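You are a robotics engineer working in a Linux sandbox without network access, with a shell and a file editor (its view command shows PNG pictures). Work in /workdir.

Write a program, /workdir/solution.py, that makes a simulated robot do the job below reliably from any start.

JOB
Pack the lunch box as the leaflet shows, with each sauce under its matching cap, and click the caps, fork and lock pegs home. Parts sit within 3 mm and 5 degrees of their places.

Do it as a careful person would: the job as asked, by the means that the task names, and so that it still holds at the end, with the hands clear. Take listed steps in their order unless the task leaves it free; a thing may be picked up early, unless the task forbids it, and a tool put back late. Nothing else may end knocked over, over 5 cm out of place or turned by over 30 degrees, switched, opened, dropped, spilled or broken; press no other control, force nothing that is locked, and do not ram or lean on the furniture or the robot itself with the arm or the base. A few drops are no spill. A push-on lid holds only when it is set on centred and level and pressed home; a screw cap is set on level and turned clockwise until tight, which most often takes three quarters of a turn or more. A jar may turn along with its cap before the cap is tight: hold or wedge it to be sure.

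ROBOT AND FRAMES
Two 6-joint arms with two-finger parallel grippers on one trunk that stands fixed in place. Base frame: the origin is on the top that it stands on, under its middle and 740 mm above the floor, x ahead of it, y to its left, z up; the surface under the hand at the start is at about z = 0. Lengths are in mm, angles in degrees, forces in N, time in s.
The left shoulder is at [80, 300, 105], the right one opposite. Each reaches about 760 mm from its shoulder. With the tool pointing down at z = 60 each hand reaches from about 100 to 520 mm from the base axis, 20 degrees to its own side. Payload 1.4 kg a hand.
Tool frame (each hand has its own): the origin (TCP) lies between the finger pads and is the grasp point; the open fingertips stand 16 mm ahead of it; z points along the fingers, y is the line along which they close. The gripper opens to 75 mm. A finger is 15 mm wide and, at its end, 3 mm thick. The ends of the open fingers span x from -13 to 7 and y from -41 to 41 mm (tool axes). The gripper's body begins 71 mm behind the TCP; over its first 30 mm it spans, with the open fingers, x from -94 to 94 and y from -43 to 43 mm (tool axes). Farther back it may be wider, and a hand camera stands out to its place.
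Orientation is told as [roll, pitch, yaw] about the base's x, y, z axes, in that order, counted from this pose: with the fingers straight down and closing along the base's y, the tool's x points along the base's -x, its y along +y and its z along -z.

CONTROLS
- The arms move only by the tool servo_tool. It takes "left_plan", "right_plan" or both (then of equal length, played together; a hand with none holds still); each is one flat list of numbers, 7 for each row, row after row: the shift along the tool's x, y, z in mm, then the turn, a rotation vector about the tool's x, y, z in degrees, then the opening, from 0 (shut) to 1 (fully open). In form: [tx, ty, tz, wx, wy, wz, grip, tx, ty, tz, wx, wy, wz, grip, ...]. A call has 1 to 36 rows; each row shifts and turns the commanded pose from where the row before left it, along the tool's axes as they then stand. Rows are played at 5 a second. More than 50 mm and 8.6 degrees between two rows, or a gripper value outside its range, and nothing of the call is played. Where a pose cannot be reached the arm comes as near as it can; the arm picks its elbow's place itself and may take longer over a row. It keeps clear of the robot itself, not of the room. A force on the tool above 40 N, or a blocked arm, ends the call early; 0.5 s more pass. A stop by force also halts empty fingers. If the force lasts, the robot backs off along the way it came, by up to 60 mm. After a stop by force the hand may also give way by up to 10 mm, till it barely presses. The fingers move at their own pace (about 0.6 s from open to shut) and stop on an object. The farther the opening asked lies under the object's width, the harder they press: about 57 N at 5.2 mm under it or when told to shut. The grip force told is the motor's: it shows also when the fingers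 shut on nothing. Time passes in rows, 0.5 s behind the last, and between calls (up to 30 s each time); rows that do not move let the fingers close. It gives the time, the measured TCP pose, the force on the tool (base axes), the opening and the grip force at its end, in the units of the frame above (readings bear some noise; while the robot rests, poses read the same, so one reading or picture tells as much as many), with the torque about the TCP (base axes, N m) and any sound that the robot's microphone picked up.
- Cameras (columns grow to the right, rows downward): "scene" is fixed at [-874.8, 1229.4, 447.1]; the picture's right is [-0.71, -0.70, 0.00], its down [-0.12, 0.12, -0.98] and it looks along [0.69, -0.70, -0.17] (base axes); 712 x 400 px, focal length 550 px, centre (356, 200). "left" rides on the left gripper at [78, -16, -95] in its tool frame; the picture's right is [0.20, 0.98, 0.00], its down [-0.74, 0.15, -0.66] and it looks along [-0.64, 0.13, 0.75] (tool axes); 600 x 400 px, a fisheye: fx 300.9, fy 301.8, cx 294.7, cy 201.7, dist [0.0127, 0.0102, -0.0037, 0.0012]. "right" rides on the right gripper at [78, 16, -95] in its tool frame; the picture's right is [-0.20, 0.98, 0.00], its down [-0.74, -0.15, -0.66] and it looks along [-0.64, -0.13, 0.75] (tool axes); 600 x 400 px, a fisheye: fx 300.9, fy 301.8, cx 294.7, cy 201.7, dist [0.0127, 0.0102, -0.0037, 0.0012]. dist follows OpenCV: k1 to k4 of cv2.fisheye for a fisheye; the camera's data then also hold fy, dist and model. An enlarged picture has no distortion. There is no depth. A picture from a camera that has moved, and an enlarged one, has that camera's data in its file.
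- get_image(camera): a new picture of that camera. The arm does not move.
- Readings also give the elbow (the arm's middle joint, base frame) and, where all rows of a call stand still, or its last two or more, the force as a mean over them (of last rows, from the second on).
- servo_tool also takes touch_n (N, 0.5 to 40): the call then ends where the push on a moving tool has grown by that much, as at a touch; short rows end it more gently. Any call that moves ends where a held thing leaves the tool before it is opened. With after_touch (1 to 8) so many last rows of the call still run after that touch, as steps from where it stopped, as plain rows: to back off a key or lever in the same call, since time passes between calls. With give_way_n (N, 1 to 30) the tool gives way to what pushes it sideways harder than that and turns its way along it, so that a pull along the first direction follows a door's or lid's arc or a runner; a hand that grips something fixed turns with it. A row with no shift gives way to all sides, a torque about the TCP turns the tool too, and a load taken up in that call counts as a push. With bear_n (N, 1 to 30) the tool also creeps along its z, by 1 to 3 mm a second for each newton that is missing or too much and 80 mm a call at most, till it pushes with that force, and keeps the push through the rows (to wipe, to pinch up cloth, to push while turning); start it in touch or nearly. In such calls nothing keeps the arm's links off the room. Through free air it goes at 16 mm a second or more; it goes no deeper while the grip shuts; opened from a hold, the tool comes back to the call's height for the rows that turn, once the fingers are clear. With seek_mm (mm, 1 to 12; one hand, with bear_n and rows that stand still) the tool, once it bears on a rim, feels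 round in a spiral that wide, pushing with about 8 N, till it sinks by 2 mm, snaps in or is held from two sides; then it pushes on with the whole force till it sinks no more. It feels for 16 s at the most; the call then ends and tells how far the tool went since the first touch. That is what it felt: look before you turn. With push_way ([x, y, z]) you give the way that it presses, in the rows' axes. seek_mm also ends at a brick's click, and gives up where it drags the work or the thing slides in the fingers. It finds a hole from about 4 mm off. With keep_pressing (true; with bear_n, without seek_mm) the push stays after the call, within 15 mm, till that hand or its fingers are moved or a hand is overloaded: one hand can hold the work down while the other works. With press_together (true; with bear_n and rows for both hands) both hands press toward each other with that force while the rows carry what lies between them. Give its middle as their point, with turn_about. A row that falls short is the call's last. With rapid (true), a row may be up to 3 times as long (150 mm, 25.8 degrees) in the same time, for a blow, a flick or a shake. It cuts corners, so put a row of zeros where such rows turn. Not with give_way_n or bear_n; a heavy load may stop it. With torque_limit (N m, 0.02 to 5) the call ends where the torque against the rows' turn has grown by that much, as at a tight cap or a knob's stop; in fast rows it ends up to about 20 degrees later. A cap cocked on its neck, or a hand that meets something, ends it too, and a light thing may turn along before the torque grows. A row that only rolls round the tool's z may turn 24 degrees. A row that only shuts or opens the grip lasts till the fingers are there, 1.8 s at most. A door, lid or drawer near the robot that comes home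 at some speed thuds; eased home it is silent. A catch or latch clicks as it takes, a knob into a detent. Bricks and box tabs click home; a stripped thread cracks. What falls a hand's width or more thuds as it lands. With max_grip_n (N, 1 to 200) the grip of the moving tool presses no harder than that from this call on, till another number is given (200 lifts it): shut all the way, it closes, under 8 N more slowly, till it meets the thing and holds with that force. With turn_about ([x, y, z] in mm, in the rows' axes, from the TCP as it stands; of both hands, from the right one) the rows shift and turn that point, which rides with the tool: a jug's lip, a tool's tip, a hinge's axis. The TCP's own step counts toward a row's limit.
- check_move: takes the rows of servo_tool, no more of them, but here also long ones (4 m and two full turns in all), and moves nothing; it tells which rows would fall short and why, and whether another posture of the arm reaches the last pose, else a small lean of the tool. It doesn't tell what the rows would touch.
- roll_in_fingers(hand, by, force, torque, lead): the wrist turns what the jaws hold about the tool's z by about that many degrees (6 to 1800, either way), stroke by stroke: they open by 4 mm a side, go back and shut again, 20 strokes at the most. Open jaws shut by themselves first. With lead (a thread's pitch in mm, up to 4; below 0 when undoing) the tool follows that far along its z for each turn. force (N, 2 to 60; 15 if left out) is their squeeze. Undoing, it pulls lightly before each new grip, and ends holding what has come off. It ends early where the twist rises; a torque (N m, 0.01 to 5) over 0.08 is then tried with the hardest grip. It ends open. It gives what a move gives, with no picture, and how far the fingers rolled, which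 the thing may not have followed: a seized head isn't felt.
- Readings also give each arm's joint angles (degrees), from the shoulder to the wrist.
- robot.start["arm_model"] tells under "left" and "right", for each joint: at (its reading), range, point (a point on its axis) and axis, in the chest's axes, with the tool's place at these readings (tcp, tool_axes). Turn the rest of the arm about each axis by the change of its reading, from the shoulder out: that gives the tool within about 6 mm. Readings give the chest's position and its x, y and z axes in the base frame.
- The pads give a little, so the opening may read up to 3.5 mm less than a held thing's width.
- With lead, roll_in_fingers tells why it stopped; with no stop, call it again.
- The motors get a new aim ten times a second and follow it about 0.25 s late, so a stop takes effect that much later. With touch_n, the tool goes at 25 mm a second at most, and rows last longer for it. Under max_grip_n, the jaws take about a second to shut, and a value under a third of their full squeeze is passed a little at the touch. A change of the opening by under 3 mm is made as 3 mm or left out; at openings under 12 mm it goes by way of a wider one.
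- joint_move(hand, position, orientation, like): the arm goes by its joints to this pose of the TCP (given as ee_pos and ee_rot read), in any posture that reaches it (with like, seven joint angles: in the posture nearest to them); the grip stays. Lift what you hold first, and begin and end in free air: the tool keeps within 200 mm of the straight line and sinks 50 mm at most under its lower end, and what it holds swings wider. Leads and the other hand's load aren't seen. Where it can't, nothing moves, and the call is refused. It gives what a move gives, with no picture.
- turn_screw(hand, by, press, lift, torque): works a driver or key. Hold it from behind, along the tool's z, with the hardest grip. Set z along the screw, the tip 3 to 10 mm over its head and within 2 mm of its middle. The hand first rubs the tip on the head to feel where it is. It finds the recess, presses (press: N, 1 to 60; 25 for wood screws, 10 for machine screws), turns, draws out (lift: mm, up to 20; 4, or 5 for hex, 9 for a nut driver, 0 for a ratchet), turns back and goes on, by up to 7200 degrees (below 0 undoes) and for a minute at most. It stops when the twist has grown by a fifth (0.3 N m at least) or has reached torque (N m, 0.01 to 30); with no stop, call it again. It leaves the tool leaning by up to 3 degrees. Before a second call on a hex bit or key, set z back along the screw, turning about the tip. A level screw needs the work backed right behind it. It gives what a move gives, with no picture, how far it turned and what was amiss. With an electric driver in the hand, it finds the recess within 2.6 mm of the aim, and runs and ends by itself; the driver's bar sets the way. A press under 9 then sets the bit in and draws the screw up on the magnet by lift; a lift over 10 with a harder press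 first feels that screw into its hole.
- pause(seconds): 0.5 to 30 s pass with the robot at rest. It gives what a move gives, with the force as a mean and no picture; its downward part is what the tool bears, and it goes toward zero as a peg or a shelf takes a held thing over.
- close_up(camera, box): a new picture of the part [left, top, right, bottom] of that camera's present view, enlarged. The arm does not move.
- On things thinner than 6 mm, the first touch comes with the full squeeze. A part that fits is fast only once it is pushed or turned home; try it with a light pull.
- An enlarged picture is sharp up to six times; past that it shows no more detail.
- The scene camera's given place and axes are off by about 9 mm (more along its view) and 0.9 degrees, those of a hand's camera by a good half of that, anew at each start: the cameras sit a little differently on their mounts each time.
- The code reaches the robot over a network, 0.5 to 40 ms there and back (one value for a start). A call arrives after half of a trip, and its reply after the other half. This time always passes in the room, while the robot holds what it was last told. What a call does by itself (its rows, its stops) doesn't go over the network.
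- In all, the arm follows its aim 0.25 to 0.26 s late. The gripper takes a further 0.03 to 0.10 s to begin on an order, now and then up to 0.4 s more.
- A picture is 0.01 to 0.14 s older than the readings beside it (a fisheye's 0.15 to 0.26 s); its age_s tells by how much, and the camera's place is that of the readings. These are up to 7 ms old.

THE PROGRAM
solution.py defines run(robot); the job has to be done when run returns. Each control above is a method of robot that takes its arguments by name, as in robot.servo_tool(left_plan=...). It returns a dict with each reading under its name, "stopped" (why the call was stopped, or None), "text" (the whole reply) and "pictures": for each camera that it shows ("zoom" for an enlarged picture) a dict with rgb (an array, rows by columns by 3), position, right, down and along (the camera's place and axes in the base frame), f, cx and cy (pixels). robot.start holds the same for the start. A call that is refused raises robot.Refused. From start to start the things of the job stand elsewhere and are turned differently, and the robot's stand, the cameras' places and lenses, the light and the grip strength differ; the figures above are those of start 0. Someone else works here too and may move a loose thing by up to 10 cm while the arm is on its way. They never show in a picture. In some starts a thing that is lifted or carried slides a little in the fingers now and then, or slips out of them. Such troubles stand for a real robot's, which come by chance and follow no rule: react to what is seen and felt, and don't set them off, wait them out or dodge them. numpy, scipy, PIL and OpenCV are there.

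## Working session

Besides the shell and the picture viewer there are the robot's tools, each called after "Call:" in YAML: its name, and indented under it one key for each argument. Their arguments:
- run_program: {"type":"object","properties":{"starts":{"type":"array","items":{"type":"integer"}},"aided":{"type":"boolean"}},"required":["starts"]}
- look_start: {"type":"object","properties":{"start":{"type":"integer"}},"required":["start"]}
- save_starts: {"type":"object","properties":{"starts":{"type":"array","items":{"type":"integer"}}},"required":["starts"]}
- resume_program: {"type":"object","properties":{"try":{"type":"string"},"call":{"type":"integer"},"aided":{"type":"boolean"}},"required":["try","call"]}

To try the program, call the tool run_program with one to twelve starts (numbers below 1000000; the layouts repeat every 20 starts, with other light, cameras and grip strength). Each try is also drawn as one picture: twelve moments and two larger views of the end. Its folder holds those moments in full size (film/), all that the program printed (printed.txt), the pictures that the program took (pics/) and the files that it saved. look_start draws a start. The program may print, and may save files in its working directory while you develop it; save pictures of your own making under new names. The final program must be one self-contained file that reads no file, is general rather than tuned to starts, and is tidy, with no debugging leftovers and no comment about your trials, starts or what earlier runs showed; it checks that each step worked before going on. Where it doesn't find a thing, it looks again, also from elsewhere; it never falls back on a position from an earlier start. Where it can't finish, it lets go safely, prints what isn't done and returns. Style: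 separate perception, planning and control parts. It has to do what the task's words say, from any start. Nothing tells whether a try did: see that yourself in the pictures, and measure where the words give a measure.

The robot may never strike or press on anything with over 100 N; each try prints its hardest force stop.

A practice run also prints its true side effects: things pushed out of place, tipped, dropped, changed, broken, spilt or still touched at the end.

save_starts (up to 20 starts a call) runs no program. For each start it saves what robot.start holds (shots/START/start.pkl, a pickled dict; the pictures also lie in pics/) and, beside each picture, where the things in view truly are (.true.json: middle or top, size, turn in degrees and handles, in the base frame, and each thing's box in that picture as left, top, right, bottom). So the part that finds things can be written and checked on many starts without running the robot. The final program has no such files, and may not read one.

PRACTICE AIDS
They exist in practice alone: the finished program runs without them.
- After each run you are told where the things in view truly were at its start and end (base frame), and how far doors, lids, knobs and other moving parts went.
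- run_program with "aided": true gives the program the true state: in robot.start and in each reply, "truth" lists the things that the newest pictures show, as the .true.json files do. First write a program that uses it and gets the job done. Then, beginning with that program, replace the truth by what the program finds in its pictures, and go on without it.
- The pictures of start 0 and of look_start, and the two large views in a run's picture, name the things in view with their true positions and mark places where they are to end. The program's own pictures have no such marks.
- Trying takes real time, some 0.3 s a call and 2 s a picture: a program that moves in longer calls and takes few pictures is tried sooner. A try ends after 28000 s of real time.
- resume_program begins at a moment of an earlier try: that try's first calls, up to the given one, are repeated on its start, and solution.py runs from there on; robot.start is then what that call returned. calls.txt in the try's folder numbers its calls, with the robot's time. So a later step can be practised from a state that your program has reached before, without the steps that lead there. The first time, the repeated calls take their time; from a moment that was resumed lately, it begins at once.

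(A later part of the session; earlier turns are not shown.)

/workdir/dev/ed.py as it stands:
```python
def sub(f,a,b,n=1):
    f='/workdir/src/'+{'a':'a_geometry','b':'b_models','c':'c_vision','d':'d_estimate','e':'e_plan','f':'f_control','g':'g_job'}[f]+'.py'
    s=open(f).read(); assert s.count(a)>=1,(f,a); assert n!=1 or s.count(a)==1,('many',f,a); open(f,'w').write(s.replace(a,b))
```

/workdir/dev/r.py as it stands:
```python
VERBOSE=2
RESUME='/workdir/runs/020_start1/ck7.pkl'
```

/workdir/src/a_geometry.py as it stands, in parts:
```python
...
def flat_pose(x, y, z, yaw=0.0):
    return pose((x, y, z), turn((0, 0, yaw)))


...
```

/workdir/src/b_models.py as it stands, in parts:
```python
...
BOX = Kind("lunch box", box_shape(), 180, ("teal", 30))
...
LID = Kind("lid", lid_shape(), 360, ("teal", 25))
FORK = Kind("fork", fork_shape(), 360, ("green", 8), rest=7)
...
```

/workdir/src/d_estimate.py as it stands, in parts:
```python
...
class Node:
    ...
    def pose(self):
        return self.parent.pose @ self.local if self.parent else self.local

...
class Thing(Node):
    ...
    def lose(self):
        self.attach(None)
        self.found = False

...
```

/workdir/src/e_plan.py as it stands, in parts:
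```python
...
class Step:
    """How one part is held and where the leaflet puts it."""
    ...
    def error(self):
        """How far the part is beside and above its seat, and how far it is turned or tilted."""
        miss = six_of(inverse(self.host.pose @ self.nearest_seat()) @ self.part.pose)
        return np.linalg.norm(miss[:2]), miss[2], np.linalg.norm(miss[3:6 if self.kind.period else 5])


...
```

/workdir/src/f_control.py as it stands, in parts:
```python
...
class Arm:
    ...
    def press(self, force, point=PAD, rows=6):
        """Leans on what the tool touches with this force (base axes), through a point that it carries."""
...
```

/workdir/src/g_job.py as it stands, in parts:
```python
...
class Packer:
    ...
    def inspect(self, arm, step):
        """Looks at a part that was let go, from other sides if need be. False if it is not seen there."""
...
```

```bash
cd /workdir && cat src/e_plan.py; cat dev/record.py; cat build.sh
```

```text
# ======================================================================================
# Planning
# ======================================================================================

PAD = pose((0, 0, 10))  # the middle of the pads' contact, in the tool's axes
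LEANS = (0, 6, 12, 18, -6)
MAST = (Shape([lathe([(65, 0), (65, 600)])]), np.eye(4))


@dataclass(eq=False)
class Step:
    """How one part is held and where the leaflet puts it."""
    kind: Kind
    hand: str
    grip: tuple  # where the pads take it, in its own axes
    width: float
    squeeze: float
    onto: Kind
    seat: np.ndarray  # its final pose, in the axes of what it goes onto
    guide: float  # how far above its seat it first comes between guides
    push: float = 0.0  # the force that clicks it home
    proud: float = 3.5  # how far above its seat it may come to rest before it is let go or pushed
    shut: float = 0.0  # the opening asked to hold it; a soft thing is squeezed no further
    tilts: tuple = (0,)  # turns about its length at which it may be set down
    part: Thing = None
    host: Thing = None
    goal: np.ndarray = None  # the pose, like seat, at which it is to be let go
    origin: np.ndarray = None  # the pose at which it was taken
    misses: int = 0
    pressed: bool = False
    clicked: bool = False

    @property
    def top(self):
        return self.kind.shape.height

    def fits(self, opening):
        return -9 < opening - self.width < 5

    def tool(self, rise):
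        """The tool's pose at which the held part is so far above its goal."""
        return lifted(self.host.pose @ self.goal @ inverse(self.part.local), rise)

    def offset(self):
        """How the part is shifted and turned from its goal, in the host's axes."""
        there = inverse(self.host.pose) @ self.part.pose
        return np.r_[there[:3, 3] - self.goal[:3, 3], turn_of(there[:3, :3] @ self.goal[:3, :3].T)]

    def nearest_seat(self):
        """The seat, with the part the same way round as it is now."""
        there = inverse(self.host.pose) @ self.part.pose
        return max(self.seat @ spins(self.kind), key=lambda seat: np.trace(inverse(seat) @ there))

    def error(self):
        """How far the part is beside and above its seat, and how far it is turned or tilted."""
        miss = six_of(inverse(self.host.pose @ self.nearest_seat()) @ self.part.pose)
        return np.linalg.norm(miss[:2]), miss[2], np.linalg.norm(miss[3:6 if self.kind.period else 5])


def leaflet_steps(ring_colours):
    """The leaflet's steps in order, for a box whose three rings are marked with these colours."""
    steps = [Step(ICE_PACK, "left", (0, 0, 12), 30, 25, BOX, flat_pose(0, 42, 4), 6, tilts=(0, 4, 7)),
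             Step(WRAP, "left", (0, 0, 16), 36, 5, BOX, flat_pose(0, 42, 20), 2, shut=31.3, tilts=(0, 4, 7)),
             Step(LONG_DIVIDER, "left", (0, 0, 45), 12, 30, BOX, flat_pose(0, 5, 4), 62, proud=20),
             Step(SHORT_DIVIDER, "left", (0, 0, 45), 12, 30, BOX, flat_pose(53, -34.5, 4, 90), 62, proud=20)]
    steps += [Step(POTS[colour], "left", (0, 0, 33), 36, 18, BOX, flat_pose(*ring, 4), 10)
              for colour, ring in zip(ring_colours, POT_RINGS)]
    steps += [Step(CAPS[colour], "right", (0, 0, 8.5), 41, 15, POTS[colour], flat_pose(0, 0, 36), 8, 15, 4.5)
              for colour in ring_colours]
    steps += [Step(SHAKER, "left", (0, 0, 41), 21, 15, BOX, flat_pose(75, -36, 4), 12),
              Step(LID, "right", (0, 4, 20), 14, 50, BOX, flat_pose(0, 0, 59), 7),
              Step(FORK, "right", (-7.7, 0, 10), 12, 50, LID, flat_pose(7.7, -42, 12), 7, 15, 8)]
    return steps + [Step(PEG, "left", (0, 0, 22), 18, 50, LID, flat_pose(0, y, -2.5), 13.3, 15, 11) for y in (88, -88)]


def body_margin(hand, tools):
    """How far the fingers and the camera stay from the robot's mast and the arm's own foot."""
    points = np.c_[(0, 0, 10, 1), (-80, 0, -50, 1), camera_mount(hand.side)[:, 3]]
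    tip, heel, camera = np.moveaxis((inverse(hand.root) @ tools @ points)[..., :3, :], -1, 0)
    foot = shoulder(hand.side)
    gaps = [(tip[..., :2], 106), (heel[..., :2], 92), (camera[..., :2], 48), (tip[..., :2] - foot[:2], 140), (camera - foot, 95)]
    return np.min([np.linalg.norm(gap, axis=-1) - least for gap, least in gaps], axis=0)


def reach_margin(hand, tools):
    """By about how many degrees the joints stay inside their ranges, and the arm off the robot, at each tool pose."""
    angles = hand.angles_for(tools)
    margins = np.minimum(angles - JOINT_RANGE[:, 0], JOINT_RANGE[:, 1] - angles)
    margins[..., 2] = np.minimum(margins[..., 2], angles[..., 2] - 25)
    return np.minimum(np.nan_to_num(margins.min(-1), nan=-90), 0.5 * body_margin(hand, tools))


def clearance(tools, opening, obstacles, enough=6.0):
    """How far the hand stays from the obstacles, (shape, pose) each, at each tool pose."""
    points = hand_points(opening)
    least = np.full(tools.shape[:-2], enough)
    for shape, frame in obstacles:
        relative = inverse(frame) @ tools
        cloud = points @ np.swapaxes(relative[..., :3, :3], -1, -2) + relative[..., None, :3, 3]
        for solid in shape.bulk:
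            near = ((cloud > solid.corners.min(0) - enough) & (cloud < solid.corners.max(0) + enough)).all(-1)
            if near.any():
                distances = np.full(near.shape, enough)
                distances[near] = solid.distance(cloud[near])
                least = np.minimum(least, distances.min(-1))
    return least


def merit(margin, room):
    """Rates poses by reach and by room for the fingers; below zero they will not do."""
    by_reach, by_room = np.minimum((margin - 2) / 10, 1.2), np.minimum((room + 1) / 5, 1.2)
    return np.minimum(by_reach, by_room) + 0.1 * (by_reach + by_room)


def lifted(tools, height):
    return pose((0, 0, height)) @ tools


def spins(kind):
    """The turns about its upright axis that leave a thing of this kind the same."""
    return np.array([flat_pose(0, 0, 0, yaw) for yaw in np.arange(0, 360, kind.period or 15)])


def holds_at(grip, yaws, leans):
    """Tool poses that take a thing at the point grip, in the thing's axes."""
    return np.array([pose(grip, turn((0, 0, yaw)) @ turn((0, -lean, 0))) @ DOWN @ inverse(PAD)
                     for lean in leans for yaw in yaws])


def holds(step):
    return holds_at(step.grip, (0, 180) if step.kind.period == 360 else (0,), LEANS)


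def seat_variants(step):
    """The poses, in the host's axes, at which the part may be let go."""
    half = np.abs(step.kind.shape.corners[:, 1]).max() * (step.kind is not WRAP)
    return np.array([step.seat @ pose((0, 0, half * np.sin(np.radians(tilt))), turn((tilt, 0, 0))) @ spin
                     for tilt in step.tilts for spin in spins(step.kind)])


def headroom(obstacles):
    """A height at which things pass over all the obstacles."""
    return 14 + max([carry(frame, shape.corners)[:, 2].max() for shape, frame in obstacles] + [50])


def obstacles_near(world, place, *left_out):
    return [(thing.shape, thing.pose) for thing in world.others(*left_out)
            if np.linalg.norm(thing.pose[:2, 3] - place[:2]) < thing.shape.radius + 100]


def rate_picks(world, step, part_pose, chosen):
    """For each hold, the tool's poses at the part (one for each spin of it) and their merits."""
    obstacles = obstacles_near(world, part_pose[:3, 3], step.part)
    tools = part_pose @ spins(step.kind) @ chosen[:, None]
    hand, lift = world.hands[step.hand], max(headroom(obstacles) - part_pose[2, 3], 45)
    margin = np.minimum(reach_margin(hand, tools), reach_margin(hand, lifted(tools, lift)))
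    outward = (tools[..., 0, 3] - 94 * tools[..., 0, 0]).clip(470) - 470
    return tools, merit(margin, clearance(tools, step.width + 12, obstacles)) - 0.005 * outward


def rate_places(hand, tools, room, lift):
    return merit(np.minimum(reach_margin(hand, tools), reach_margin(hand, lifted(tools, lift))), room)


def plan_place(world, step, chosen):
    """For each hold, the part's best pose to be let go at (in the host's axes) and its merit."""
    seats, host = seat_variants(step), step.host.pose
    obstacles = obstacles_near(world, (host @ step.seat)[:3, 3], step.part)
    tools = host @ seats @ chosen[:, None]
    merits = rate_places(world.hands[step.hand], tools, clearance(tools, step.width + 5, obstacles),
                         headroom(obstacles) - (host @ step.seat)[2, 3])
    merits -= 0.01 * np.array([tilt_of(seat) for seat in seats])
    return seats[merits.argmax(1)], merits.max(1)


def plan_pick(world, step):
    """The tool's pose in the part's axes that suits both taking it and setting it down, and its merit."""
    chosen = holds(step)
    tools, picks = rate_picks(world, step, step.part.pose, chosen)
    places = plan_place(world, step, chosen)[1]
    both = np.minimum(picks.max(1), places) + 0.1 * (picks.max(1) + places) - 0.003 * np.abs(chosen[:, 2, 0]) * 57
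    best = both.argmax()
    return inverse(step.part.pose) @ tools[best, picks[best].argmax()], min(picks[best].max(), places[best])


def plan_tamp(world, step):
    """The tool's pose, in the part's axes, at which the shut fingertips touch the middle of its top."""
    chosen = holds_at((*step.grip[:2], step.top + 6), range(0, 360, 15), LEANS)
    tools = step.part.pose @ chosen
    turns = np.abs([wrap(yaw_of(tool) - yaw_of(world.hands[step.hand].tool.pose)) for tool in tools])
    room = clearance(tools, 0, obstacles_near(world, step.part.pose[:3, 3], step.part))
    return chosen[(rate_places(world.hands[step.hand], tools, room, 45) - 0.5 * np.abs(chosen[:, 2, 0]) - 0.001 * turns).argmax()]


def box_is_clear(world, box, frames, gap=12.0):
    """Whether the box keeps clear of everything around it at each of these poses."""
    rim = level(np.r_[np.linspace(rounded(-95, 95, -75, 75, 10), np.roll(rounded(-95, 95, -75, 75, 10), 1, 0), 8).reshape(-1, 2),
                      rounded(-15, 15, -99, 99, 0)], 8)
    around = [(thing.shape, thing.pose) for thing in world.others(box) if thing.parent is None] + [MAST]
    clear = np.ones(len(frames), bool)
    for shape, there in around:
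        relative = inverse(there) @ frames
        cloud = rim @ np.swapaxes(relative[:, :2, :3], 1, 2) + relative[:, None, :2, 3]
        beyond = np.maximum(shape.corners[:, :2].min(0) - cloud, cloud - shape.corners[:, :2].max(0))
        clear &= np.linalg.norm(beyond.clip(0), axis=-1).min(1) > gap
    return clear


def rate_box_poses(world, steps, todo, frames):
    """For each pose of the box, the merit of the hardest step that is still to do."""
    placed, worst, total = {BOX: np.eye(4)}, np.full(len(frames), np.inf), 0
    obstacles = [(BOX.shape, np.eye(4))]
    for step in steps:
        host = placed[step.onto]
        if step in todo and step.part.found:
            chosen, hand = holds(step), world.hands[step.hand]
            picks = rate_picks(world, step, step.part.pose, chosen)[1].max(1)
            tools = host @ seat_variants(step) @ chosen[:, None]
            room = clearance(tools, step.width + 5, obstacles)
            hold, seat = np.nonzero(room >= min(room.max() - 2, 3))
            merits = rate_places(hand, frames[:, None] @ tools[hold, seat], room[hold, seat],
                                 headroom(obstacles) - (host @ step.seat)[2, 3])
            merits = np.minimum(merits, picks[hold]).max(1)
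            worst, total = np.minimum(worst, merits), total + merits
        placed[step.kind] = host @ step.seat
        obstacles.append((step.kind.shape, host @ step.seat))
    return worst + 0.3 * total / len(todo)


def plan_box_pose(world, box, steps, todo):
    """Where the box should stand for both arms to reach into it."""
    if rate_box_poses(world, steps, todo, box.pose[None])[0] > 0.9:
        return box.pose
    frames = np.array([flat_pose(x, y, 0, yaw) for x in range(190, 291, 20) for y in range(-80, 121, 20)
                       for yaw in range(0, 360, 15)])
    frames = frames[box_is_clear(world, box, frames, 18)]
    if not len(frames):
        return box.pose
    turns = np.abs([wrap(yaw_of(frame) - yaw_of(box.pose)) for frame in frames])
    return frames[(rate_box_poses(world, steps, todo, frames) - 0.0003 * turns).argmax()]


def slide(start, goal):
    """Poses on the table from start to goal, close together."""
    turned = wrap(yaw_of(goal) - yaw_of(start))
    count = int(max(np.linalg.norm(goal[:2, 3] - start[:2, 3]) / 10, abs(turned) / 4)) + 1
    return [flat_pose(*(start[:2, 3] + share * (goal[:2, 3] - start[:2, 3])), 0, yaw_of(start) + share * turned)
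            for share in np.linspace(0, 1, count + 1)[1:]]


def plan_box_path(world, box, goal):
    """A way for the box to its goal; it is turned at a place where there is room for that."""
    start, best = box.pose, None
    spots = [goal[:2, 3], start[:2, 3]] + [(x, y) for x in (210, 250, 290, 330) for y in range(-120, 121, 20)]
    for spot in spots:
        before, after = flat_pose(*spot, 0, yaw_of(start)), flat_pose(*spot, 0, yaw_of(goal))
        path = np.array(slide(start, before) + slide(before, after) + slide(after, goal))
        cost = len(path) + 30 * (~box_is_clear(world, box, path)).sum() + 0.05 * max(spot[0] - 250, 0)
        if best is None or cost < best[0]:
            best = cost, path
    return best[1]


def plan_drag(world, hands, box, path, closed):
    """The hand, its hold on the box's wall or ear, its opening, and the part of the path that it can go."""
    grips = [((x, s * 73.5, 57), 0) for x in (-55, -35, 35, 60) for s in BOTH]
    grips += [((s * 93.5, y, 57), 90) for y in (-25, 35) for s in BOTH]
    grips, opening = ([((0, s * 91, 61), 90) for s in BOTH], 46) if closed else (grips, 24)
    chosen = np.concatenate([holds_at(grip, (yaw, yaw + 180), (0, 12)) for grip, yaw in grips])
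    room = clearance(box.pose @ chosen, opening - 4, obstacles_near(world, box.pose[:3, 3]))
    options = []
    for hand in hands:
        tools = np.r_[box.pose[None], path][:, None] @ chosen
        margin = np.minimum(reach_margin(hand, tools), reach_margin(hand, lifted(tools, 40)))
        fine = (margin > 6) & (hand.side * tools[..., 1, 3] > -130)
        steps = np.cumprod(fine, axis=0).sum(0) - 1
        options += [(count + 0.1 * min(margin[:count + 1, i].min(), 20) + 0.5 * room[i], hand.name, chosen[i], opening, path[:count])
                    for i, count in enumerate(steps) if count > 0 and room[i] > 2]
    return max(options, key=lambda option: option[0])[1:] if options else None


def plan_view(hand, target, distance=230.0, avoid=()):
    """A tool pose from which the camera has target clear of the fingers, and not from the yaws to avoid."""
    aim = camera_mount(hand.side)[:3, 3] + np.array([-0.38, 0.1 * hand.side, 0.92]) * distance
    options = [(yaw, lean) for yaw in range(-180, 180, 15) for lean in (-10, 0, 10, 20, 30, 40)]
    tools = np.array([pose(target, turn((0, 0, yaw)) @ turn((0, -lean, 0))) @ DOWN @ pose(-aim) for yaw, lean in options])
    tools[:, 2, 3] = np.maximum(tools[:, 2, 3], 125)
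    yaws, leans = np.array(options).T
    reach = np.linalg.norm(tools[:, :2, 3] - shoulder(hand.side)[:2], axis=1)
    merits = np.minimum(reach_margin(hand, tools), 8) - 0.08 * np.abs(leans) - 0.2 * (170 - reach).clip(0)
    merits -= 0.02 * np.abs(np.nan_to_num(hand.angles_for(tools)[:, 5])) + 0.2 * (tools[:, 0, 3] - 400).clip(0)
    for yaw in avoid:
        merits -= 6 * (np.abs(wrap(yaws - yaw)) < 50)
    return tools[merits.argmax()], yaws[merits.argmax()]


def straight(start, goal, count):
    change = six_of(inverse(start) @ goal)
    return np.array([start @ pose_of(share * change) for share in np.linspace(0, 1, count + 1)[1:]])


def plan_travel(hand, goal, height):
    """Tool poses that rise to height as far as the arm can, swing over and come down on goal."""
    start, first, last = hand.tool.pose, hand.joints.angles, hand.angles_for(goal)
    count = int(np.abs(last - first).max() / 2) + 2
    tools = np.array([hand.tool_at(angles) for angles in np.linspace(first, last, count)])
    lowest = np.linspace(start[2, 3], goal[2, 3], count)
    for tool, low in zip(tools, lowest):
        tool[2, 3] = max(height, low)
        while tool[2, 3] > low and reach_margin(hand, tool) < 3:
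            tool[2, 3] = max(tool[2, 3] - 3, low)
    return np.r_[straight(start, tools[0], 10), tools[1:], straight(tools[-1], goal, 10)]


# ---- development recorder ----
import pickle, traceback, time
LOG = []
class Recorder:
    def __init__(self, robot):
        self._r = robot; self.start = robot.start; self.Refused = robot.Refused; self.n = 0
        self._log('start', {}, robot.start)
    def _log(self, name, kw, r):
        s = dict(r); s['pictures'] = {c: {k: v for k, v in p.items() if k != 'rgb'} for c, p in (r.get('pictures') or {}).items()}
        LOG.append((name, kw, s))
    def __getattr__(self, name):
        def call(**kw):
            r = getattr(self._r, name)(**kw); self._log(name, kw, r); return r
        return call
NOTES = []
def note(*a, **k): NOTES.append((len(LOG) - 1, a, k))
_sight = World.sight
def sight(self, hand, view, thing):
    m = _sight(self, hand, view, thing); cam = inverse(hand.camera.pose)
    note('sight', thing.name, hand=hand.name, frame=cam @ thing.pose, change=m.change, prior=m.prior, spread=m.spread, support=m.support, length=m.length, surprise=m.surprise,
         found=thing.found, held=thing.parent in [h.tool for h in self.hands.values()], gains=hand.gains, camera=hand.camera.pose,
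         hands=[(h.opening, cam @ h.tool.pose) for h in self.hands.values()], others=[(t.name, cam @ t.pose) for t in self.others(thing)])
    return m
World.sight = sight
_send = Arm.send
def send(self, aims, rest):
    ok = _send(self, aims, rest)
    note('send', self.name, aim=self.aim.copy(), q=self.hand.joints.angles.copy(), sag=self.sag.copy(), pose=self.pose, ok=ok); return ok
Arm.send = send
VERBOSE = globals().get('VERBOSE', 1)
SEEN = {}
_see = World.see
def see(self, hand, view, thing, *a):
    SEEN[thing.name] = m = _see(self, hand, view, thing, *a); return m
World.see = see
def after(cls, name, text, level=1):
    f = getattr(cls, name)
    def g(self, *a, **k):
        r = f(self, *a, **k)
        if VERBOSE >= level: print(text(self, r, *a, **k), end='')
        return r
    setattr(cls, name, g)
def _n(v): return '[' + ' '.join(f'{x:.1f}' for x in np.ravel(v)) + ']'
def _s(t): m = SEEN.get(t.name); return f'{m.support:.2f}/{m.length:.0f}' if m else '-'
def _extra(arm): return [l for l in arm.reply['text'].split('\n') if not l.startswith(('left', 'right', 'time_s', 'chest'))] or ''
after(Packer, 'pick', lambda s, r, arm, step: f"{step.part.name} {_s(step.part)} yaw {yaw_of(arm.pose @ DOWN):.0f} lean {tilt_of(arm.pose @ DOWN):.0f} w {arm.hand.opening} F {arm.reply[arm.name + '_finger_force']}\n")
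after(Packer, 'watch', lambda s, r, arm, step, **k: f"  see@{len(LOG) - 1} {_s(step.part)} {_s(s.box)} {_s(step.host)} chg {_n(SEEN[step.part.name].change)} off {_n(step.offset())}\n", 2)
after(Packer, 'lower', lambda s, r, arm, step, rise: f"  down@{len(LOG) - 1} {_n(step.offset())} F {arm.reply[arm.name + '_force']} {_extra(arm)}\n" if rise < 0 else '')
after(Arm, 'press', lambda s, r, force, *a: f"  press@{len(LOG) - 1} {-force[2]:.0f} z {s.pose[2, 3]:.1f} F {s.reply[s.name + '_force']} {_extra(s)}\n")
after(Packer, 'inspect', lambda s, r, arm, step: f"  set@{len(LOG) - 1} {_s(step.part)} {_n(step.error())} {'CLICK' * step.clicked}\n")
after(Packer, 'drag', lambda s, r, arm, *a: f"drag {arm.name} -> {_n(s.box.pose[:2, 3])} {yaw_of(s.box.pose):.0f}\n")
after(Packer, 'prepare', lambda s, r: f"missing {[t.name for t in s.world.things if not t.found]} box {_n(s.box.pose[:2, 3])} {yaw_of(s.box.pose):.0f}\n")
RESUME = globals().get('RESUME')
_KINDS = {k.name: k for k in [TRAY, BOX, ICE_PACK, WRAP, LONG_DIVIDER, SHORT_DIVIDER, *POTS.values(), *CAPS.values(), SHAKER, LID, FORK, PEG]}
class _Save(pickle.Pickler):
    def persistent_id(self, o):
        if isinstance(o, type) and globals().get(o.__name__) is o and o.__module__ == Packer.__module__: return ('class', o.__name__)
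        if isinstance(o, Kind): return ('kind', o.name)
        if isinstance(o, Shape): return ('shape', [k.name for k in _KINDS.values() if k.shape is o][0])
        if isinstance(o, Recorder): return ('robot', '')
        if isinstance(o, dict) and 'pictures' in o: return ('reply', '')
def _load(path, robot):
    class Load(pickle.Unpickler):
        def persistent_load(self, p):
            return {'class': lambda n: globals()[n], 'kind': lambda n: _KINDS[n], 'shape': lambda n: _KINDS[n].shape, 'robot': lambda n: robot, 'reply': lambda n: robot.start}[p[0]](p[1])
    return Load(open(path, 'rb')).load()
_carry_out = Packer.carry_out
def carry_out(self, step):
    k = self.steps.index(step); print(f'[{k}@{len(LOG) - 1}]', end=' ')
    _Save(open(f'ck{k}.pkl', 'wb')).dump(self)
    return _carry_out(self, step)
Packer.carry_out = carry_out
def _resume(robot):
    packer = _load(RESUME, robot)
    colours = [c for s in packer.steps for c in POTS if s.kind is POTS[c]]
    for old, new in zip(packer.steps, leaflet_steps(colours)):
        old.__dict__.update({k: v for k, v in new.__dict__.items() if k not in ('part', 'host', 'goal', 'origin', 'clicked', 'misses', 'pressed')})
    packer.__dict__.setdefault('berth', packer.box.pose)
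    for arm in packer.arms.values(): arm.clicks = 0
    packer.work()
_run = run
def run(robot):
    try: (_resume if RESUME else _run)(Recorder(robot))
    except Exception: print(traceback.format_exc()[-400:])
    finally: pickle.dump((LOG, NOTES), open('log.pkl', 'wb'))
np.set_printoptions(suppress=True, linewidth=200)
#!/bin/bash
# build.sh [final] [extra file]
cd /workdir
cat src/[a-z]_*.py > solution.py
if [ "$1" != final ]; then [ -n "$1" ] && cat "$1" >> solution.py; cat dev/record.py >> solution.py; fi
python3 -m py_compile solution.py && wc -l solution.py
```

```bash
cd /workdir/dev && cat ed.py && python3 - <<'E'
from ed import sub
sub('e','''Step(LID, "right", (0, 4, 20), 14, 50, BOX, flat_pose(0, 0, 59), 7),
              Step(FORK, "right", (-7.7, 0, 10), 12, 50, LID, flat_pose(7.7, -42, 12), 7, 15, 8)]''',
'''Step(LID, "right", (0, 4, 20), 14, 50, BOX, flat_pose(0, 0, 60), 7),
              Step(FORK, "right", (-7.7, 0, 11), 12, 30, LID, flat_pose(7.7, -42, 15.3), 4, 15, 4.5)]''')
sub('g','''        lowest = arm.pose[2, 3] - step.proud - 3
        for share in (0.5, 0.9, 1.2, 1.5, 1.9):
            if (share < 1 or not step.clicked and not arm.clicks) and arm.pose[2, 3] > lowest:
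                arm.press(np.array([0, 0, -share * step.push]), point)
        step.pressed = True
''','''        lowest = arm.pose[2, 3] - step.proud - 5
        for share in (0.5, 0.9, 1.3, 1.6, 1.9):
            if not arm.clicks and arm.pose[2, 3] > lowest:
                arm.press(np.array([0, 0, -share * step.push]), point)
''')
sub('g','''        for attempt in range(3):
            if not self.inspect(arm, step):
                step.part.lose()
                return False
            beside, above, turned = step.error()
            if beside < 2.6 and above < 2.6 and turned < 4.5 and (not step.push or step.pressed and step.clicked or attempt == 2):
                return True
''','''        for attempt in range(3):
            if not self.inspect(arm, step) and not step.clicked:
                step.part.lose()
                return False
            beside, above, turned = step.error()
            if step.clicked or beside < 2.6 and above < 2.6 and turned < 6 and (not step.push or attempt == 2):
                return True
''')
sub('g','step.origin, step.pressed, step.clicked = part.pose, False, False','step.origin = part.pose')
sub('e','    pressed: bool = False\n','')
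sub('g','step.clicked = arm.clicks > 0','step.clicked = bool(step.push and arm.clicks)')
sub('g','step.clicked |= arm.clicks > 0','step.clicked = bool(step.push and arm.clicks)')
E
cd /workdir && printf "VERBOSE=1\n" > dev/r.py && ./build.sh dev/r.py
```

```text
def sub(f,a,b,n=1):
    f='/workdir/src/'+{'a':'a_geometry','b':'b_models','c':'c_vision','d':'d_estimate','e':'e_plan','f':'f_control','g':'g_job'}[f]+'.py'
    s=open(f).read(); assert s.count(a)>=1,(f,a); assert n!=1 or s.count(a)==1,('many',f,a); open(f,'w').write(s.replace(a,b))
1838 solution.py
```

Call:
run_program:
  starts: [2,3,4,5]
  aided: true

```text
start 2: the program ran to its end; ended at 1056 s after 635 calls; force stops 0; side effects: none; picture: runs/023_start2/film.png
truly, at the start (base frame, mm): lunch box middle [336.0, 5.0, 33.0], turned -4.0 degrees; ice pack middle [414.0, 372.0, 12.0], turned -89.0 degrees; rolled lettuce wrap middle [344.0, 371.0, 20.0], turned -89.0 degrees; long divider middle [284.0, 358.0, 30.0], turned -89.0 degrees; short divider middle [286.0, 224.0, 30.0], turned -89.0 degrees; ketchup pot middle [229.0, 353.0, 26.0], turned -89.0 degrees; mustard pot middle [230.0, 283.0, 26.0], turned -89.0 degrees; mayo pot middle [228.0, 423.0, 26.0], turned -89.0 degrees; lunch box lid middle [326.0, -248.0, 20.0], turned -76.0 degrees; red pot cap middle [300.0, -403.0, 10.0], turned -76.0 degrees; yellow pot cap middle [433.0, -371.0, 10.0], turned -76.0 degrees; white pot cap middle [367.0, -387.0, 10.0], turned -76.0 degrees; lunch fork middle [203.0, -268.0, 17.0], turned -76.0 degrees; lock peg middle [416.0, 225.0, 19.0], turned -89.0 degrees; lock peg middle [351.0, 224.0, 19.0], turned -89.0 degrees; first lunch tray middle [323.0, 319.0, 9.0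], turned -89.0 degrees
truly, at the end (base frame, mm): lunch box middle [209.0, -20.0, 33.0], turned 45.0 degrees; lunch box lid middle [209.0, -20.0, 76.0], turned 45.0 degrees; lunch fork middle [244.0, -44.0, 81.0], turned 45.0 degrees; lock peg middle [271.0, -82.0, 71.0], turned 151.0 degrees; lock peg middle [147.0, 42.0, 71.0], turned -59.0 degrees; second lunch tray middle [315.0, -290.0, 7.0], turned -76.0 degrees; first lunch tray middle [323.0, 319.0, 9.0], turned -89.0 degrees; green napkin middle [271.0, 607.0, 17.0], its own corners [[352.0, 669.0, 1.0], [296.0, 568.0, 1.0], [279.0, 461.0, 0.0], [160.0, 689.0, 1.0]], 40% lying open; lunch box leaflet middle [592.0, 82.0, 133.0], turned -89.0 degrees
75 lean 17 w 35.0 F 14.4
  down@242 [0.0 -0.2 1.1 -0.4 0.2 -0.1] F [0.5, 0.1, -0.7] 
  set@247 0.96/117 [0.6 -0.5 0.2] 
[5@247] mustard pot 0.81/108 yaw 15 lean 4 w 35.0 F 16.2
  down@274 [-0.3 -0.1 1.1 0.2 0.1 0.0] F [0.8, 1.1, 2.8] 
  set@279 0.81/109 [1.2 -0.6 0.3] 
[6@279] mayo pot 0.62/94 yaw 76 lean 19 w 35.0 F 15.5
  down@316 [-0.8 -0.0 0.6 -0.2 0.4 0.0] F [-0.2, 0.7, -0.5] 
  set@321 0.83/104 [0.6 -1.2 0.1] 
[7@321] red cap 0.94/122 yaw -45 lean 1 w 39.9 F 16.7
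  down@343 [0.5 -0.5 -0.4 0.1 0.1 0.2] F [0.5, -0.5, 4.0] 
  set@348 0.88/80 [1.0 -0.6 0.1] 
  press@356 8 z 68.3 F [0.2, 0.9, 9.3] 
  press@357 14 z 67.1 F [-0.6, 0.7, 13.4] ['heard: snap']
  set@360 1.00/71 [2.8 -4.7 2.9] CLICK
[8@360] yellow cap 0.95/125 yaw -120 lean 1 w 40.2 F 15.8
  down@383 [0.1 -0.2 0.6 -0.2 -0.1 0.1] F [0.4, 1.4, 2.6] 
  set@388 0.96/116 [0.3 0.0 0.9] 
  press@396 8 z 68.5 F [-0.1, -1.1, 8.0] 
  press@397 14 z 67.1 F [-1.4, -0.3, 14.0] ['heard: snap']
  set@400 0.90/106 [0.7 -1.8 3.3] CLICK
[9@400] white cap 0.97/115 yaw -30 lean 1 w 40.2 F 16.4
  down@423 [0.2 -0.3 1.7 -0.3 0.1 0.0] F [0.6, -0.4, 5.7] 
  set@428 1.00/119 [0.6 0.7 0.1] 
  press@436 8 z 68.2 F [-1.2, 0.1, 7.7] 
  press@437 14 z 66.9 F [0.5, 0.7, 15.1] ['heard: snap']
  set@440 0.94/113 [1.5 -1.0 1.5] CLICK
[10@440] shaker 0.91/141 yaw 15 lean 17 w 20.3 F 16.1
  down@481 [-0.4 0.0 -0.1 -0.2 0.1 -0.1] F [-0.9, 0.5, 1.8] 
  set@486 0.97/66 [0.2 0.4 0.3] 
[11@486] lid 0.99/713 yaw -76 lean 6 w 14.7 F 42.4
  down@514 [0.7 -0.2 0.5 0.1 -0.1 -0.1] F [-0.7, 1.9, 2.5] 
  set@519 1.00/499 [0.8 0.4 0.1] 
[12@519] fork 0.98/271 yaw -76 lean 1 w 11.2 F 26.7
  down@542 [-0.8 -0.5 1.2 -0.1 -0.1 -0.1] F [0.2, 0.5, 5.1] 
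  set@547 0.95/272 [0.8 -1.0 0.3] 
  press@555 8 z 103.2 F [-0.2, 0.1, 7.9] 
  press@556 14 z 102.8 F [0.1, 0.8, 15.1] 
  press@557 20 z 101.4 F [-0.4, -1.3, 20.7] ['heard: snap']
  set@560 0.97/264 [0.5 -0.6 0.4] CLICK
[13@560] lock peg 1.00/64 yaw -0 lean 1 w 16.4 F 46.5
  down@591 [0.2 -0.3 4.7 -0.1 0.1 -0.1] F [1.2, 0.4, 6.3] 
  press@592 8 z 90.7 F [-0.2, 0.1, 7.5] 
  press@593 14 z 88.8 F [-0.1, -0.5, 13.4] 
  press@594 20 z 84.7 F [0.7, -0.9, 18.8] ['heard: snap']
  set@599 1.00/64 [0.7 -0.2 0.3] CLICK
[14@599] lock peg 1.00/65 yaw 60 lean 13 w 16.4 F 49.7
  down@625 [-0.1 -0.3 5.5 -0.6 0.1 -0.2] F [0.6, -1.4, 2.4] 
  press@626 8 z 92.5 F [0.2, -0.4, 7.3] 
  press@627 14 z 88.7 F [0.2, 0.8, 12.4] 
  press@628 20 z 83.9 F [-0.1, 0.2, 17.7] ['heard: snap']
  set@633 1.00/65 [0.4 -0.2 0.5] CLICK

start 3: the program ran to its end; ended at 258 s after 99 calls; force stops 0; side effects: none; picture: runs/023_start3/film.png
truly, at the start (base frame, mm): lunch box middle [302.0, -72.0, 33.0], turned -100.0 degrees; ice pack middle [372.0, 279.0, 12.0], turned -89.0 degrees; rolled lettuce wrap middle [302.0, 278.0, 20.0], turned -89.0 degrees; long divider middle [242.0, 264.0, 30.0], turned -89.0 degrees; short divider middle [245.0, 129.0, 30.0], turned -89.0 degrees; ketchup pot middle [187.0, 258.0, 26.0], turned -89.0 degrees; mustard pot middle [189.0, 188.0, 26.0], turned -89.0 degrees; mayo pot middle [185.0, 328.0, 26.0], turned -89.0 degrees; lunch box lid middle [290.0, -325.0, 20.0], turned -81.0 degrees; red pot cap middle [252.0, -477.0, 10.0], turned -81.0 degrees; yellow pot cap middle [387.0, -456.0, 10.0], turned -81.0 degrees; white pot cap middle [320.0, -467.0, 10.0], turned -81.0 degrees; lunch fork middle [167.0, -335.0, 17.0], turned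 -81.0 degrees; lock peg middle [375.0, 132.0, 19.0], turned -89.0 degrees; lock peg middle [310.0, 131.0, 19.0], turned -89.0 degrees; first lunch tray middle [281.0, 225.0, 9.0], turned -89.0 degrees
truly, at the end (base frame, mm): lunch box middle [251.0, -40.0, 33.0], turned 180.0 degrees; ice pack middle [270.0, -40.0, 21.0], turned -137.0 degrees; rolled lettuce wrap middle [302.0, 278.0, 21.0], turned -89.0 degrees; long divider middle [242.0, 264.0, 31.0], turned -89.0 degrees; short divider middle [245.0, 129.0, 30.0], turned -89.0 degrees; ketchup pot middle [187.0, 258.0, 27.0], turned -89.0 degrees; mustard pot middle [189.0, 188.0, 26.0], turned -89.0 degrees; mayo pot middle [185.0, 328.0, 27.0], turned -89.0 degrees; lunch box lid middle [290.0, -325.0, 20.0], turned -81.0 degrees; red pot cap middle [252.0, -477.0, 10.0], turned -81.0 degrees; yellow pot cap middle [387.0, -456.0, 10.0], turned -81.0 degrees; white pot cap middle [320.0, -467.0, 10.0], turned -81.0 degrees; lunch fork middle [167.0, -335.0, 17.0], turned -81.0 degrees; lock peg middle [375.0, 132.0, 19.0], turned -89.0 degrees; lock peg middle [310.0, 131.0, 19.0], turned -89.0 degrees; second lunch tray middle [277.0, -365.0, 7.0], turned -81.0 degrees
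missing [] box [302.0 -73.0] -100
[0@44] drag right -> [251.9 -40.4] 180
ice pack 0.96/257 yaw 91 lean 0 w 29.6 F 23.2
Trying again: stopped in row 32 (left hand): the held thing left the tool; the commanded pose is now the measured one
(self, step)
  File "solution.py", line 1725, in carry_out
    self.pick(arm, step)
    ~~~~~~~~~^^^^^^^^^^^
  File "solution.py", line 1791, in g
    r = f(self, *a, **k)
  File "solution.py", line 1576, in pick
    self.find(arm, part)
    ~~~~~~~~~^^^^^^^^^^^
  File "solution.py", line 1505, in find
    raise Stuck(f"the {thing.name} was not found")
<run_path>.Stuck: the ice pack was not found

start 4: the program ran to its end; ended at 570 s after 202 calls; force stops 0; side effects: none; picture: runs/023_start4/film.png
truly, at the start (base frame, mm): lunch box middle [254.0, 19.0, 33.0], turned 108.0 degrees; ice pack middle [427.0, 372.0, 12.0], turned -89.0 degrees; rolled lettuce wrap middle [357.0, 371.0, 20.0], turned -89.0 degrees; long divider middle [297.0, 358.0, 30.0], turned -89.0 degrees; short divider middle [298.0, 223.0, 30.0], turned -89.0 degrees; ketchup pot middle [242.0, 353.0, 26.0], turned -89.0 degrees; mustard pot middle [243.0, 283.0, 26.0], turned -89.0 degrees; mayo pot middle [241.0, 423.0, 26.0], turned -89.0 degrees; mini shaker middle [241.0, 213.0, 29.0], turned -89.0 degrees; lunch box lid middle [345.0, -245.0, 20.0], turned -78.0 degrees; red pot cap middle [316.0, -400.0, 10.0], turned -78.0 degrees; yellow pot cap middle [449.0, -371.0, 10.0], turned -78.0 degrees; white pot cap middle [383.0, -385.0, 10.0], turned -78.0 degrees; lunch fork middle [222.0, -263.0, 17.0], turned -78.0 degrees; lock peg middle [428.0, 225.0, 19.0], turned -89.0 degrees; lock peg middle [363.0, 224.0, 19.0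], turned -89.0 degrees
truly, at the end (base frame, mm): lunch box middle [200.0, -43.0, 33.0], turned 105.0 degrees; ice pack middle [159.0, -53.0, 12.0], turned -75.0 degrees; rolled lettuce wrap middle [158.0, -54.0, 36.0], turned 105.0 degrees; long divider middle [194.0, -43.0, 30.0], turned 105.0 degrees; short divider middle [298.0, 223.0, 30.0], turned -89.0 degrees; ketchup pot middle [242.0, 353.0, 26.0], turned -89.0 degrees; mustard pot middle [243.0, 283.0, 26.0], turned -89.0 degrees; mayo pot middle [241.0, 423.0, 27.0], turned -89.0 degrees; mini shaker middle [242.0, 213.0, 29.0], turned -89.0 degrees; lunch box lid middle [345.0, -245.0, 20.0], turned -78.0 degrees; red pot cap middle [316.0, -400.0, 10.0], turned -78.0 degrees; yellow pot cap middle [449.0, -371.0, 10.0], turned -78.0 degrees; white pot cap middle [383.0, -385.0, 10.0], turned -78.0 degrees; lunch fork middle [222.0, -263.0, 17.0], turned -78.0 degrees; lock peg middle [428.0, 225.0, 19.0], turned -89.0 degrees; lock peg middle [363.0, 224.0, 19.0], turned -89.0 degrees
missing ['short divider'] box [247.3 20.7] 108
[0@50] drag left -> [192.0 -40.3] 105
ice pack 0.94/266 yaw -89 lean 0 w 29.8 F 21.1
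  down@104 [-0.1 0.1 4.7 -0.0 0.3 -0.0] F [0.4, -0.6, 5.2] 
  set@110 0.68/233 [0.8 0.5 0.5] 
[1@110] wrap 0.76/321 yaw 91 lean 6 w 31.6 F 2.7
  down@139 [-0.1 1.1 0.4 0.1 0.0 -0.2] F [0.0, 0.6, 2.3] 
  set@144 0.88/347 [0.9 0.2 0.6] 
[2@144] long divider 0.85/547 yaw 91 lean 12 w 11.2 F 26.2
  down@181 [-1.0 -0.3 1.4 0.0 0.3 0.0] F [0.3, -1.6, 5.7] 
  set@186 0.90/508 [0.3 -0.2 0.4] 
[3@186] , step)
  File "solution.py", line 1725, in carry_out
    self.pick(arm, step)
    ~~~~~~~~~^^^^^^^^^^^
  File "solution.py", line 1791, in g
    r = f(self, *a, **k)
  File "solution.py", line 1576, in pick
    self.find(arm, part)
    ~~~~~~~~~^^^^^^^^^^^
  File "solution.py", line 1505, in find
    raise Stuck(f"the {thing.name} was not found")
<run_path>.Stuck: the short divider was not found

start 5: the program ran to its end; ended at 1071 s after 639 calls; force stops 0; side effects: none; picture: runs/023_start5/film.png
truly, at the start (base frame, mm): lunch box middle [318.0, 4.0, 33.0], turned -89.0 degrees; ice pack middle [419.0, 385.0, 12.0], turned -86.0 degrees; rolled lettuce wrap middle [349.0, 380.0, 20.0], turned -86.0 degrees; long divider middle [290.0, 364.0, 30.0], turned -86.0 degrees; short divider middle [299.0, 229.0, 30.0], turned -86.0 degrees; ketchup pot middle [236.0, 355.0, 26.0], turned -86.0 degrees; mustard pot middle [240.0, 286.0, 26.0], turned -86.0 degrees; mayo pot middle [231.0, 425.0, 26.0], turned -86.0 degrees; mini shaker middle [243.0, 216.0, 29.0], turned -86.0 degrees; lunch box lid middle [338.0, -246.0, 20.0], turned -83.0 degrees; red pot cap middle [294.0, -397.0, 10.0], turned -83.0 degrees; yellow pot cap middle [429.0, -381.0, 10.0], turned -83.0 degrees; white pot cap middle [361.0, -389.0, 10.0], turned -83.0 degrees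; lunch fork middle [214.0, -251.0, 17.0], turned -83.0 degrees; lock peg middle [429.0, 238.0, 19.0], turned -86.0 degrees; lock peg middle [364.0, 234.0, 19.0], turned -86.0 degrees
truly, at the end (base frame, mm): lunch box middle [208.0, -14.0, 33.0], turned 166.0 degrees; lunch box lid middle [208.0, -13.0, 76.0], turned 166.0 degrees; lunch fork middle [211.0, 29.0, 81.0], turned 166.0 degrees; lock peg middle [230.0, 72.0, 73.0], turned -71.0 degrees; lock peg middle [186.0, -98.0, 72.0], turned -160.0 degrees; second lunch tray middle [322.0, -286.0, 7.0], turned -83.0 degrees; first lunch tray middle [331.0, 327.0, 10.0], turned -86.0 degrees; green napkin middle [271.0, 607.0, 17.0], its own corners [[352.0, 669.0, 1.0], [296.0, 568.0, 1.0], [278.0, 461.0, 0.0], [160.0, 689.0, 1.0]], 40% lying open; lunch box leaflet middle [605.0, 91.0, 133.0], turned -90.0 degrees
-0.1] F [0.0, -0.2, 0.8] 
  set@252 0.96/125 [0.7 0.1 0.3] 
[5@252] mustard pot 0.81/95 yaw 30 lean 20 w 35.1 F 14.5
  down@285 [0.1 0.9 0.0 0.0 0.1 -0.2] F [-0.1, -0.3, 2.5] 
  set@290 0.92/100 [1.1 0.1 0.9] 
[6@290] mayo pot 0.60/92 yaw 0 lean 18 w 35.1 F 15.2
  down@318 [0.5 0.2 0.2 0.0 -0.2 -0.1] F [-0.1, 0.4, 4.9] 
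  set@323 0.84/105 [0.7 -0.8 0.5] 
[7@323] red cap 0.94/122 yaw -45 lean 1 w 40.3 F 12.4
  down@346 [0.3 -0.3 0.5 0.3 0.2 -0.1] F [-0.2, 0.4, 4.0] 
  set@351 0.90/79 [1.2 -0.4 0.9] 
  press@362 8 z 67.4 F [-0.7, -0.6, 7.8] 
  press@363 14 z 65.6 F [0.6, 1.1, 14.0] ['heard: snap']
  set@366 0.88/84 [1.2 -1.6 0.5] CLICK
[8@366] yellow cap 0.94/122 yaw -120 lean 1 w 40.0 F 14.2
  down@389 [0.0 0.1 0.2 -0.0 0.2 0.0] F [-0.3, 0.5, 4.1] 
  set@394 0.82/103 [0.4 -0.1 1.5] 
  press@405 8 z 67.4 F [1.3, 0.7, 8.3] 
  press@406 14 z 65.9 F [-0.7, -0.4, 14.0] ['heard: snap']
  set@409 0.89/111 [0.4 -0.9 2.1] CLICK
[9@409] white cap 1.00/118 yaw 15 lean 0 w 39.8 F 15.7
  down@431 [-0.2 -0.4 0.4 -0.1 -0.2 0.0] F [0.1, 0.5, 4.3] 
  set@436 1.00/121 [0.6 -0.0 0.4] CLICK
[10@436] shaker 0.89/134 yaw 0 lean 12 w 20.0 F 11.1
  down@463 [-0.1 -0.3 -0.1 0.1 0.1 -0.1] F [0.1, 0.2, 2.7] 
  set@468 0.93/58 [0.1 -0.0 0.5] 
[11@468] lid 0.89/652 yaw 96 lean 6 w 14.6 F 53.8
  down@499 [0.4 0.8 0.4 -0.0 -0.2 0.1] F [1.6, 0.9, 1.6] 
  set@504 0.95/479 [0.9 0.1 0.3] 
[12@504] fork 0.92/256 yaw -84 lean 0 w 11.2 F 26.2
  down@531 [0.2 -0.0 0.1 -0.0 0.2 0.1] F [0.1, -0.1, 1.3] 
  set@536 0.97/303 [0.2 0.4 0.6] 
  press@545 8 z 102.1 F [1.2, -0.5, 7.3] 
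  press@546 14 z 101.3 F [-1.2, -0.4, 14.3] 
  press@547 20 z 99.8 F [0.7, 1.0, 20.1] ['heard: snap']
  set@550 0.88/288 [0.2 -1.0 0.6] CLICK
[13@550] lock peg 0.94/61 yaw 0 lean 12 w 16.4 F 54.1
  down@579 [-0.8 0.6 4.0 0.9 0.8 0.1] F [0.4, -1.2, 4.9] 
  press@580 8 z 90.4 F [0.2, -0.9, 9.1] 
  press@581 14 z 86.5 F [-0.9, -0.2, 13.0] 
  press@582 20 z 85.6 F [0.2, 0.9, 19.3] 
  press@583 24 z 83.4 F [-1.0, -0.5, 24.1] 
  press@584 28 z 78.8 F [-0.5, -0.1, 27.3] 
  set@589 1.00/66 [0.7 0.5 0.8] 
  press@599 8 z 103.3 F [-0.8, 1.6, 7.2] 
  press@600 14 z 101.6 F [0.5, 0.3, 14.4] ['heard: snap']
  set@603 1.00/66 [0.8 -0.5 2.4] CLICK
[14@603] lock peg 1.00/65 yaw -60 lean 4 w 16.4 F 53.9
  down@630 [-0.6 -0.0 4.1 0.3 0.1 0.2] F [0.1, -0.8, 7.2] 
  press@631 8 z 90.3 F [-0.3, -0.2, 7.2] 
  press@632 14 z 88.2 F [1.0, -0.3, 13.4] 
  press@633 20 z 85.8 F [-0.8, -0.5, 20.1] ['heard: snap']
  set@638 1.00/65 [0.8 0.0 0.5] CLICK
```

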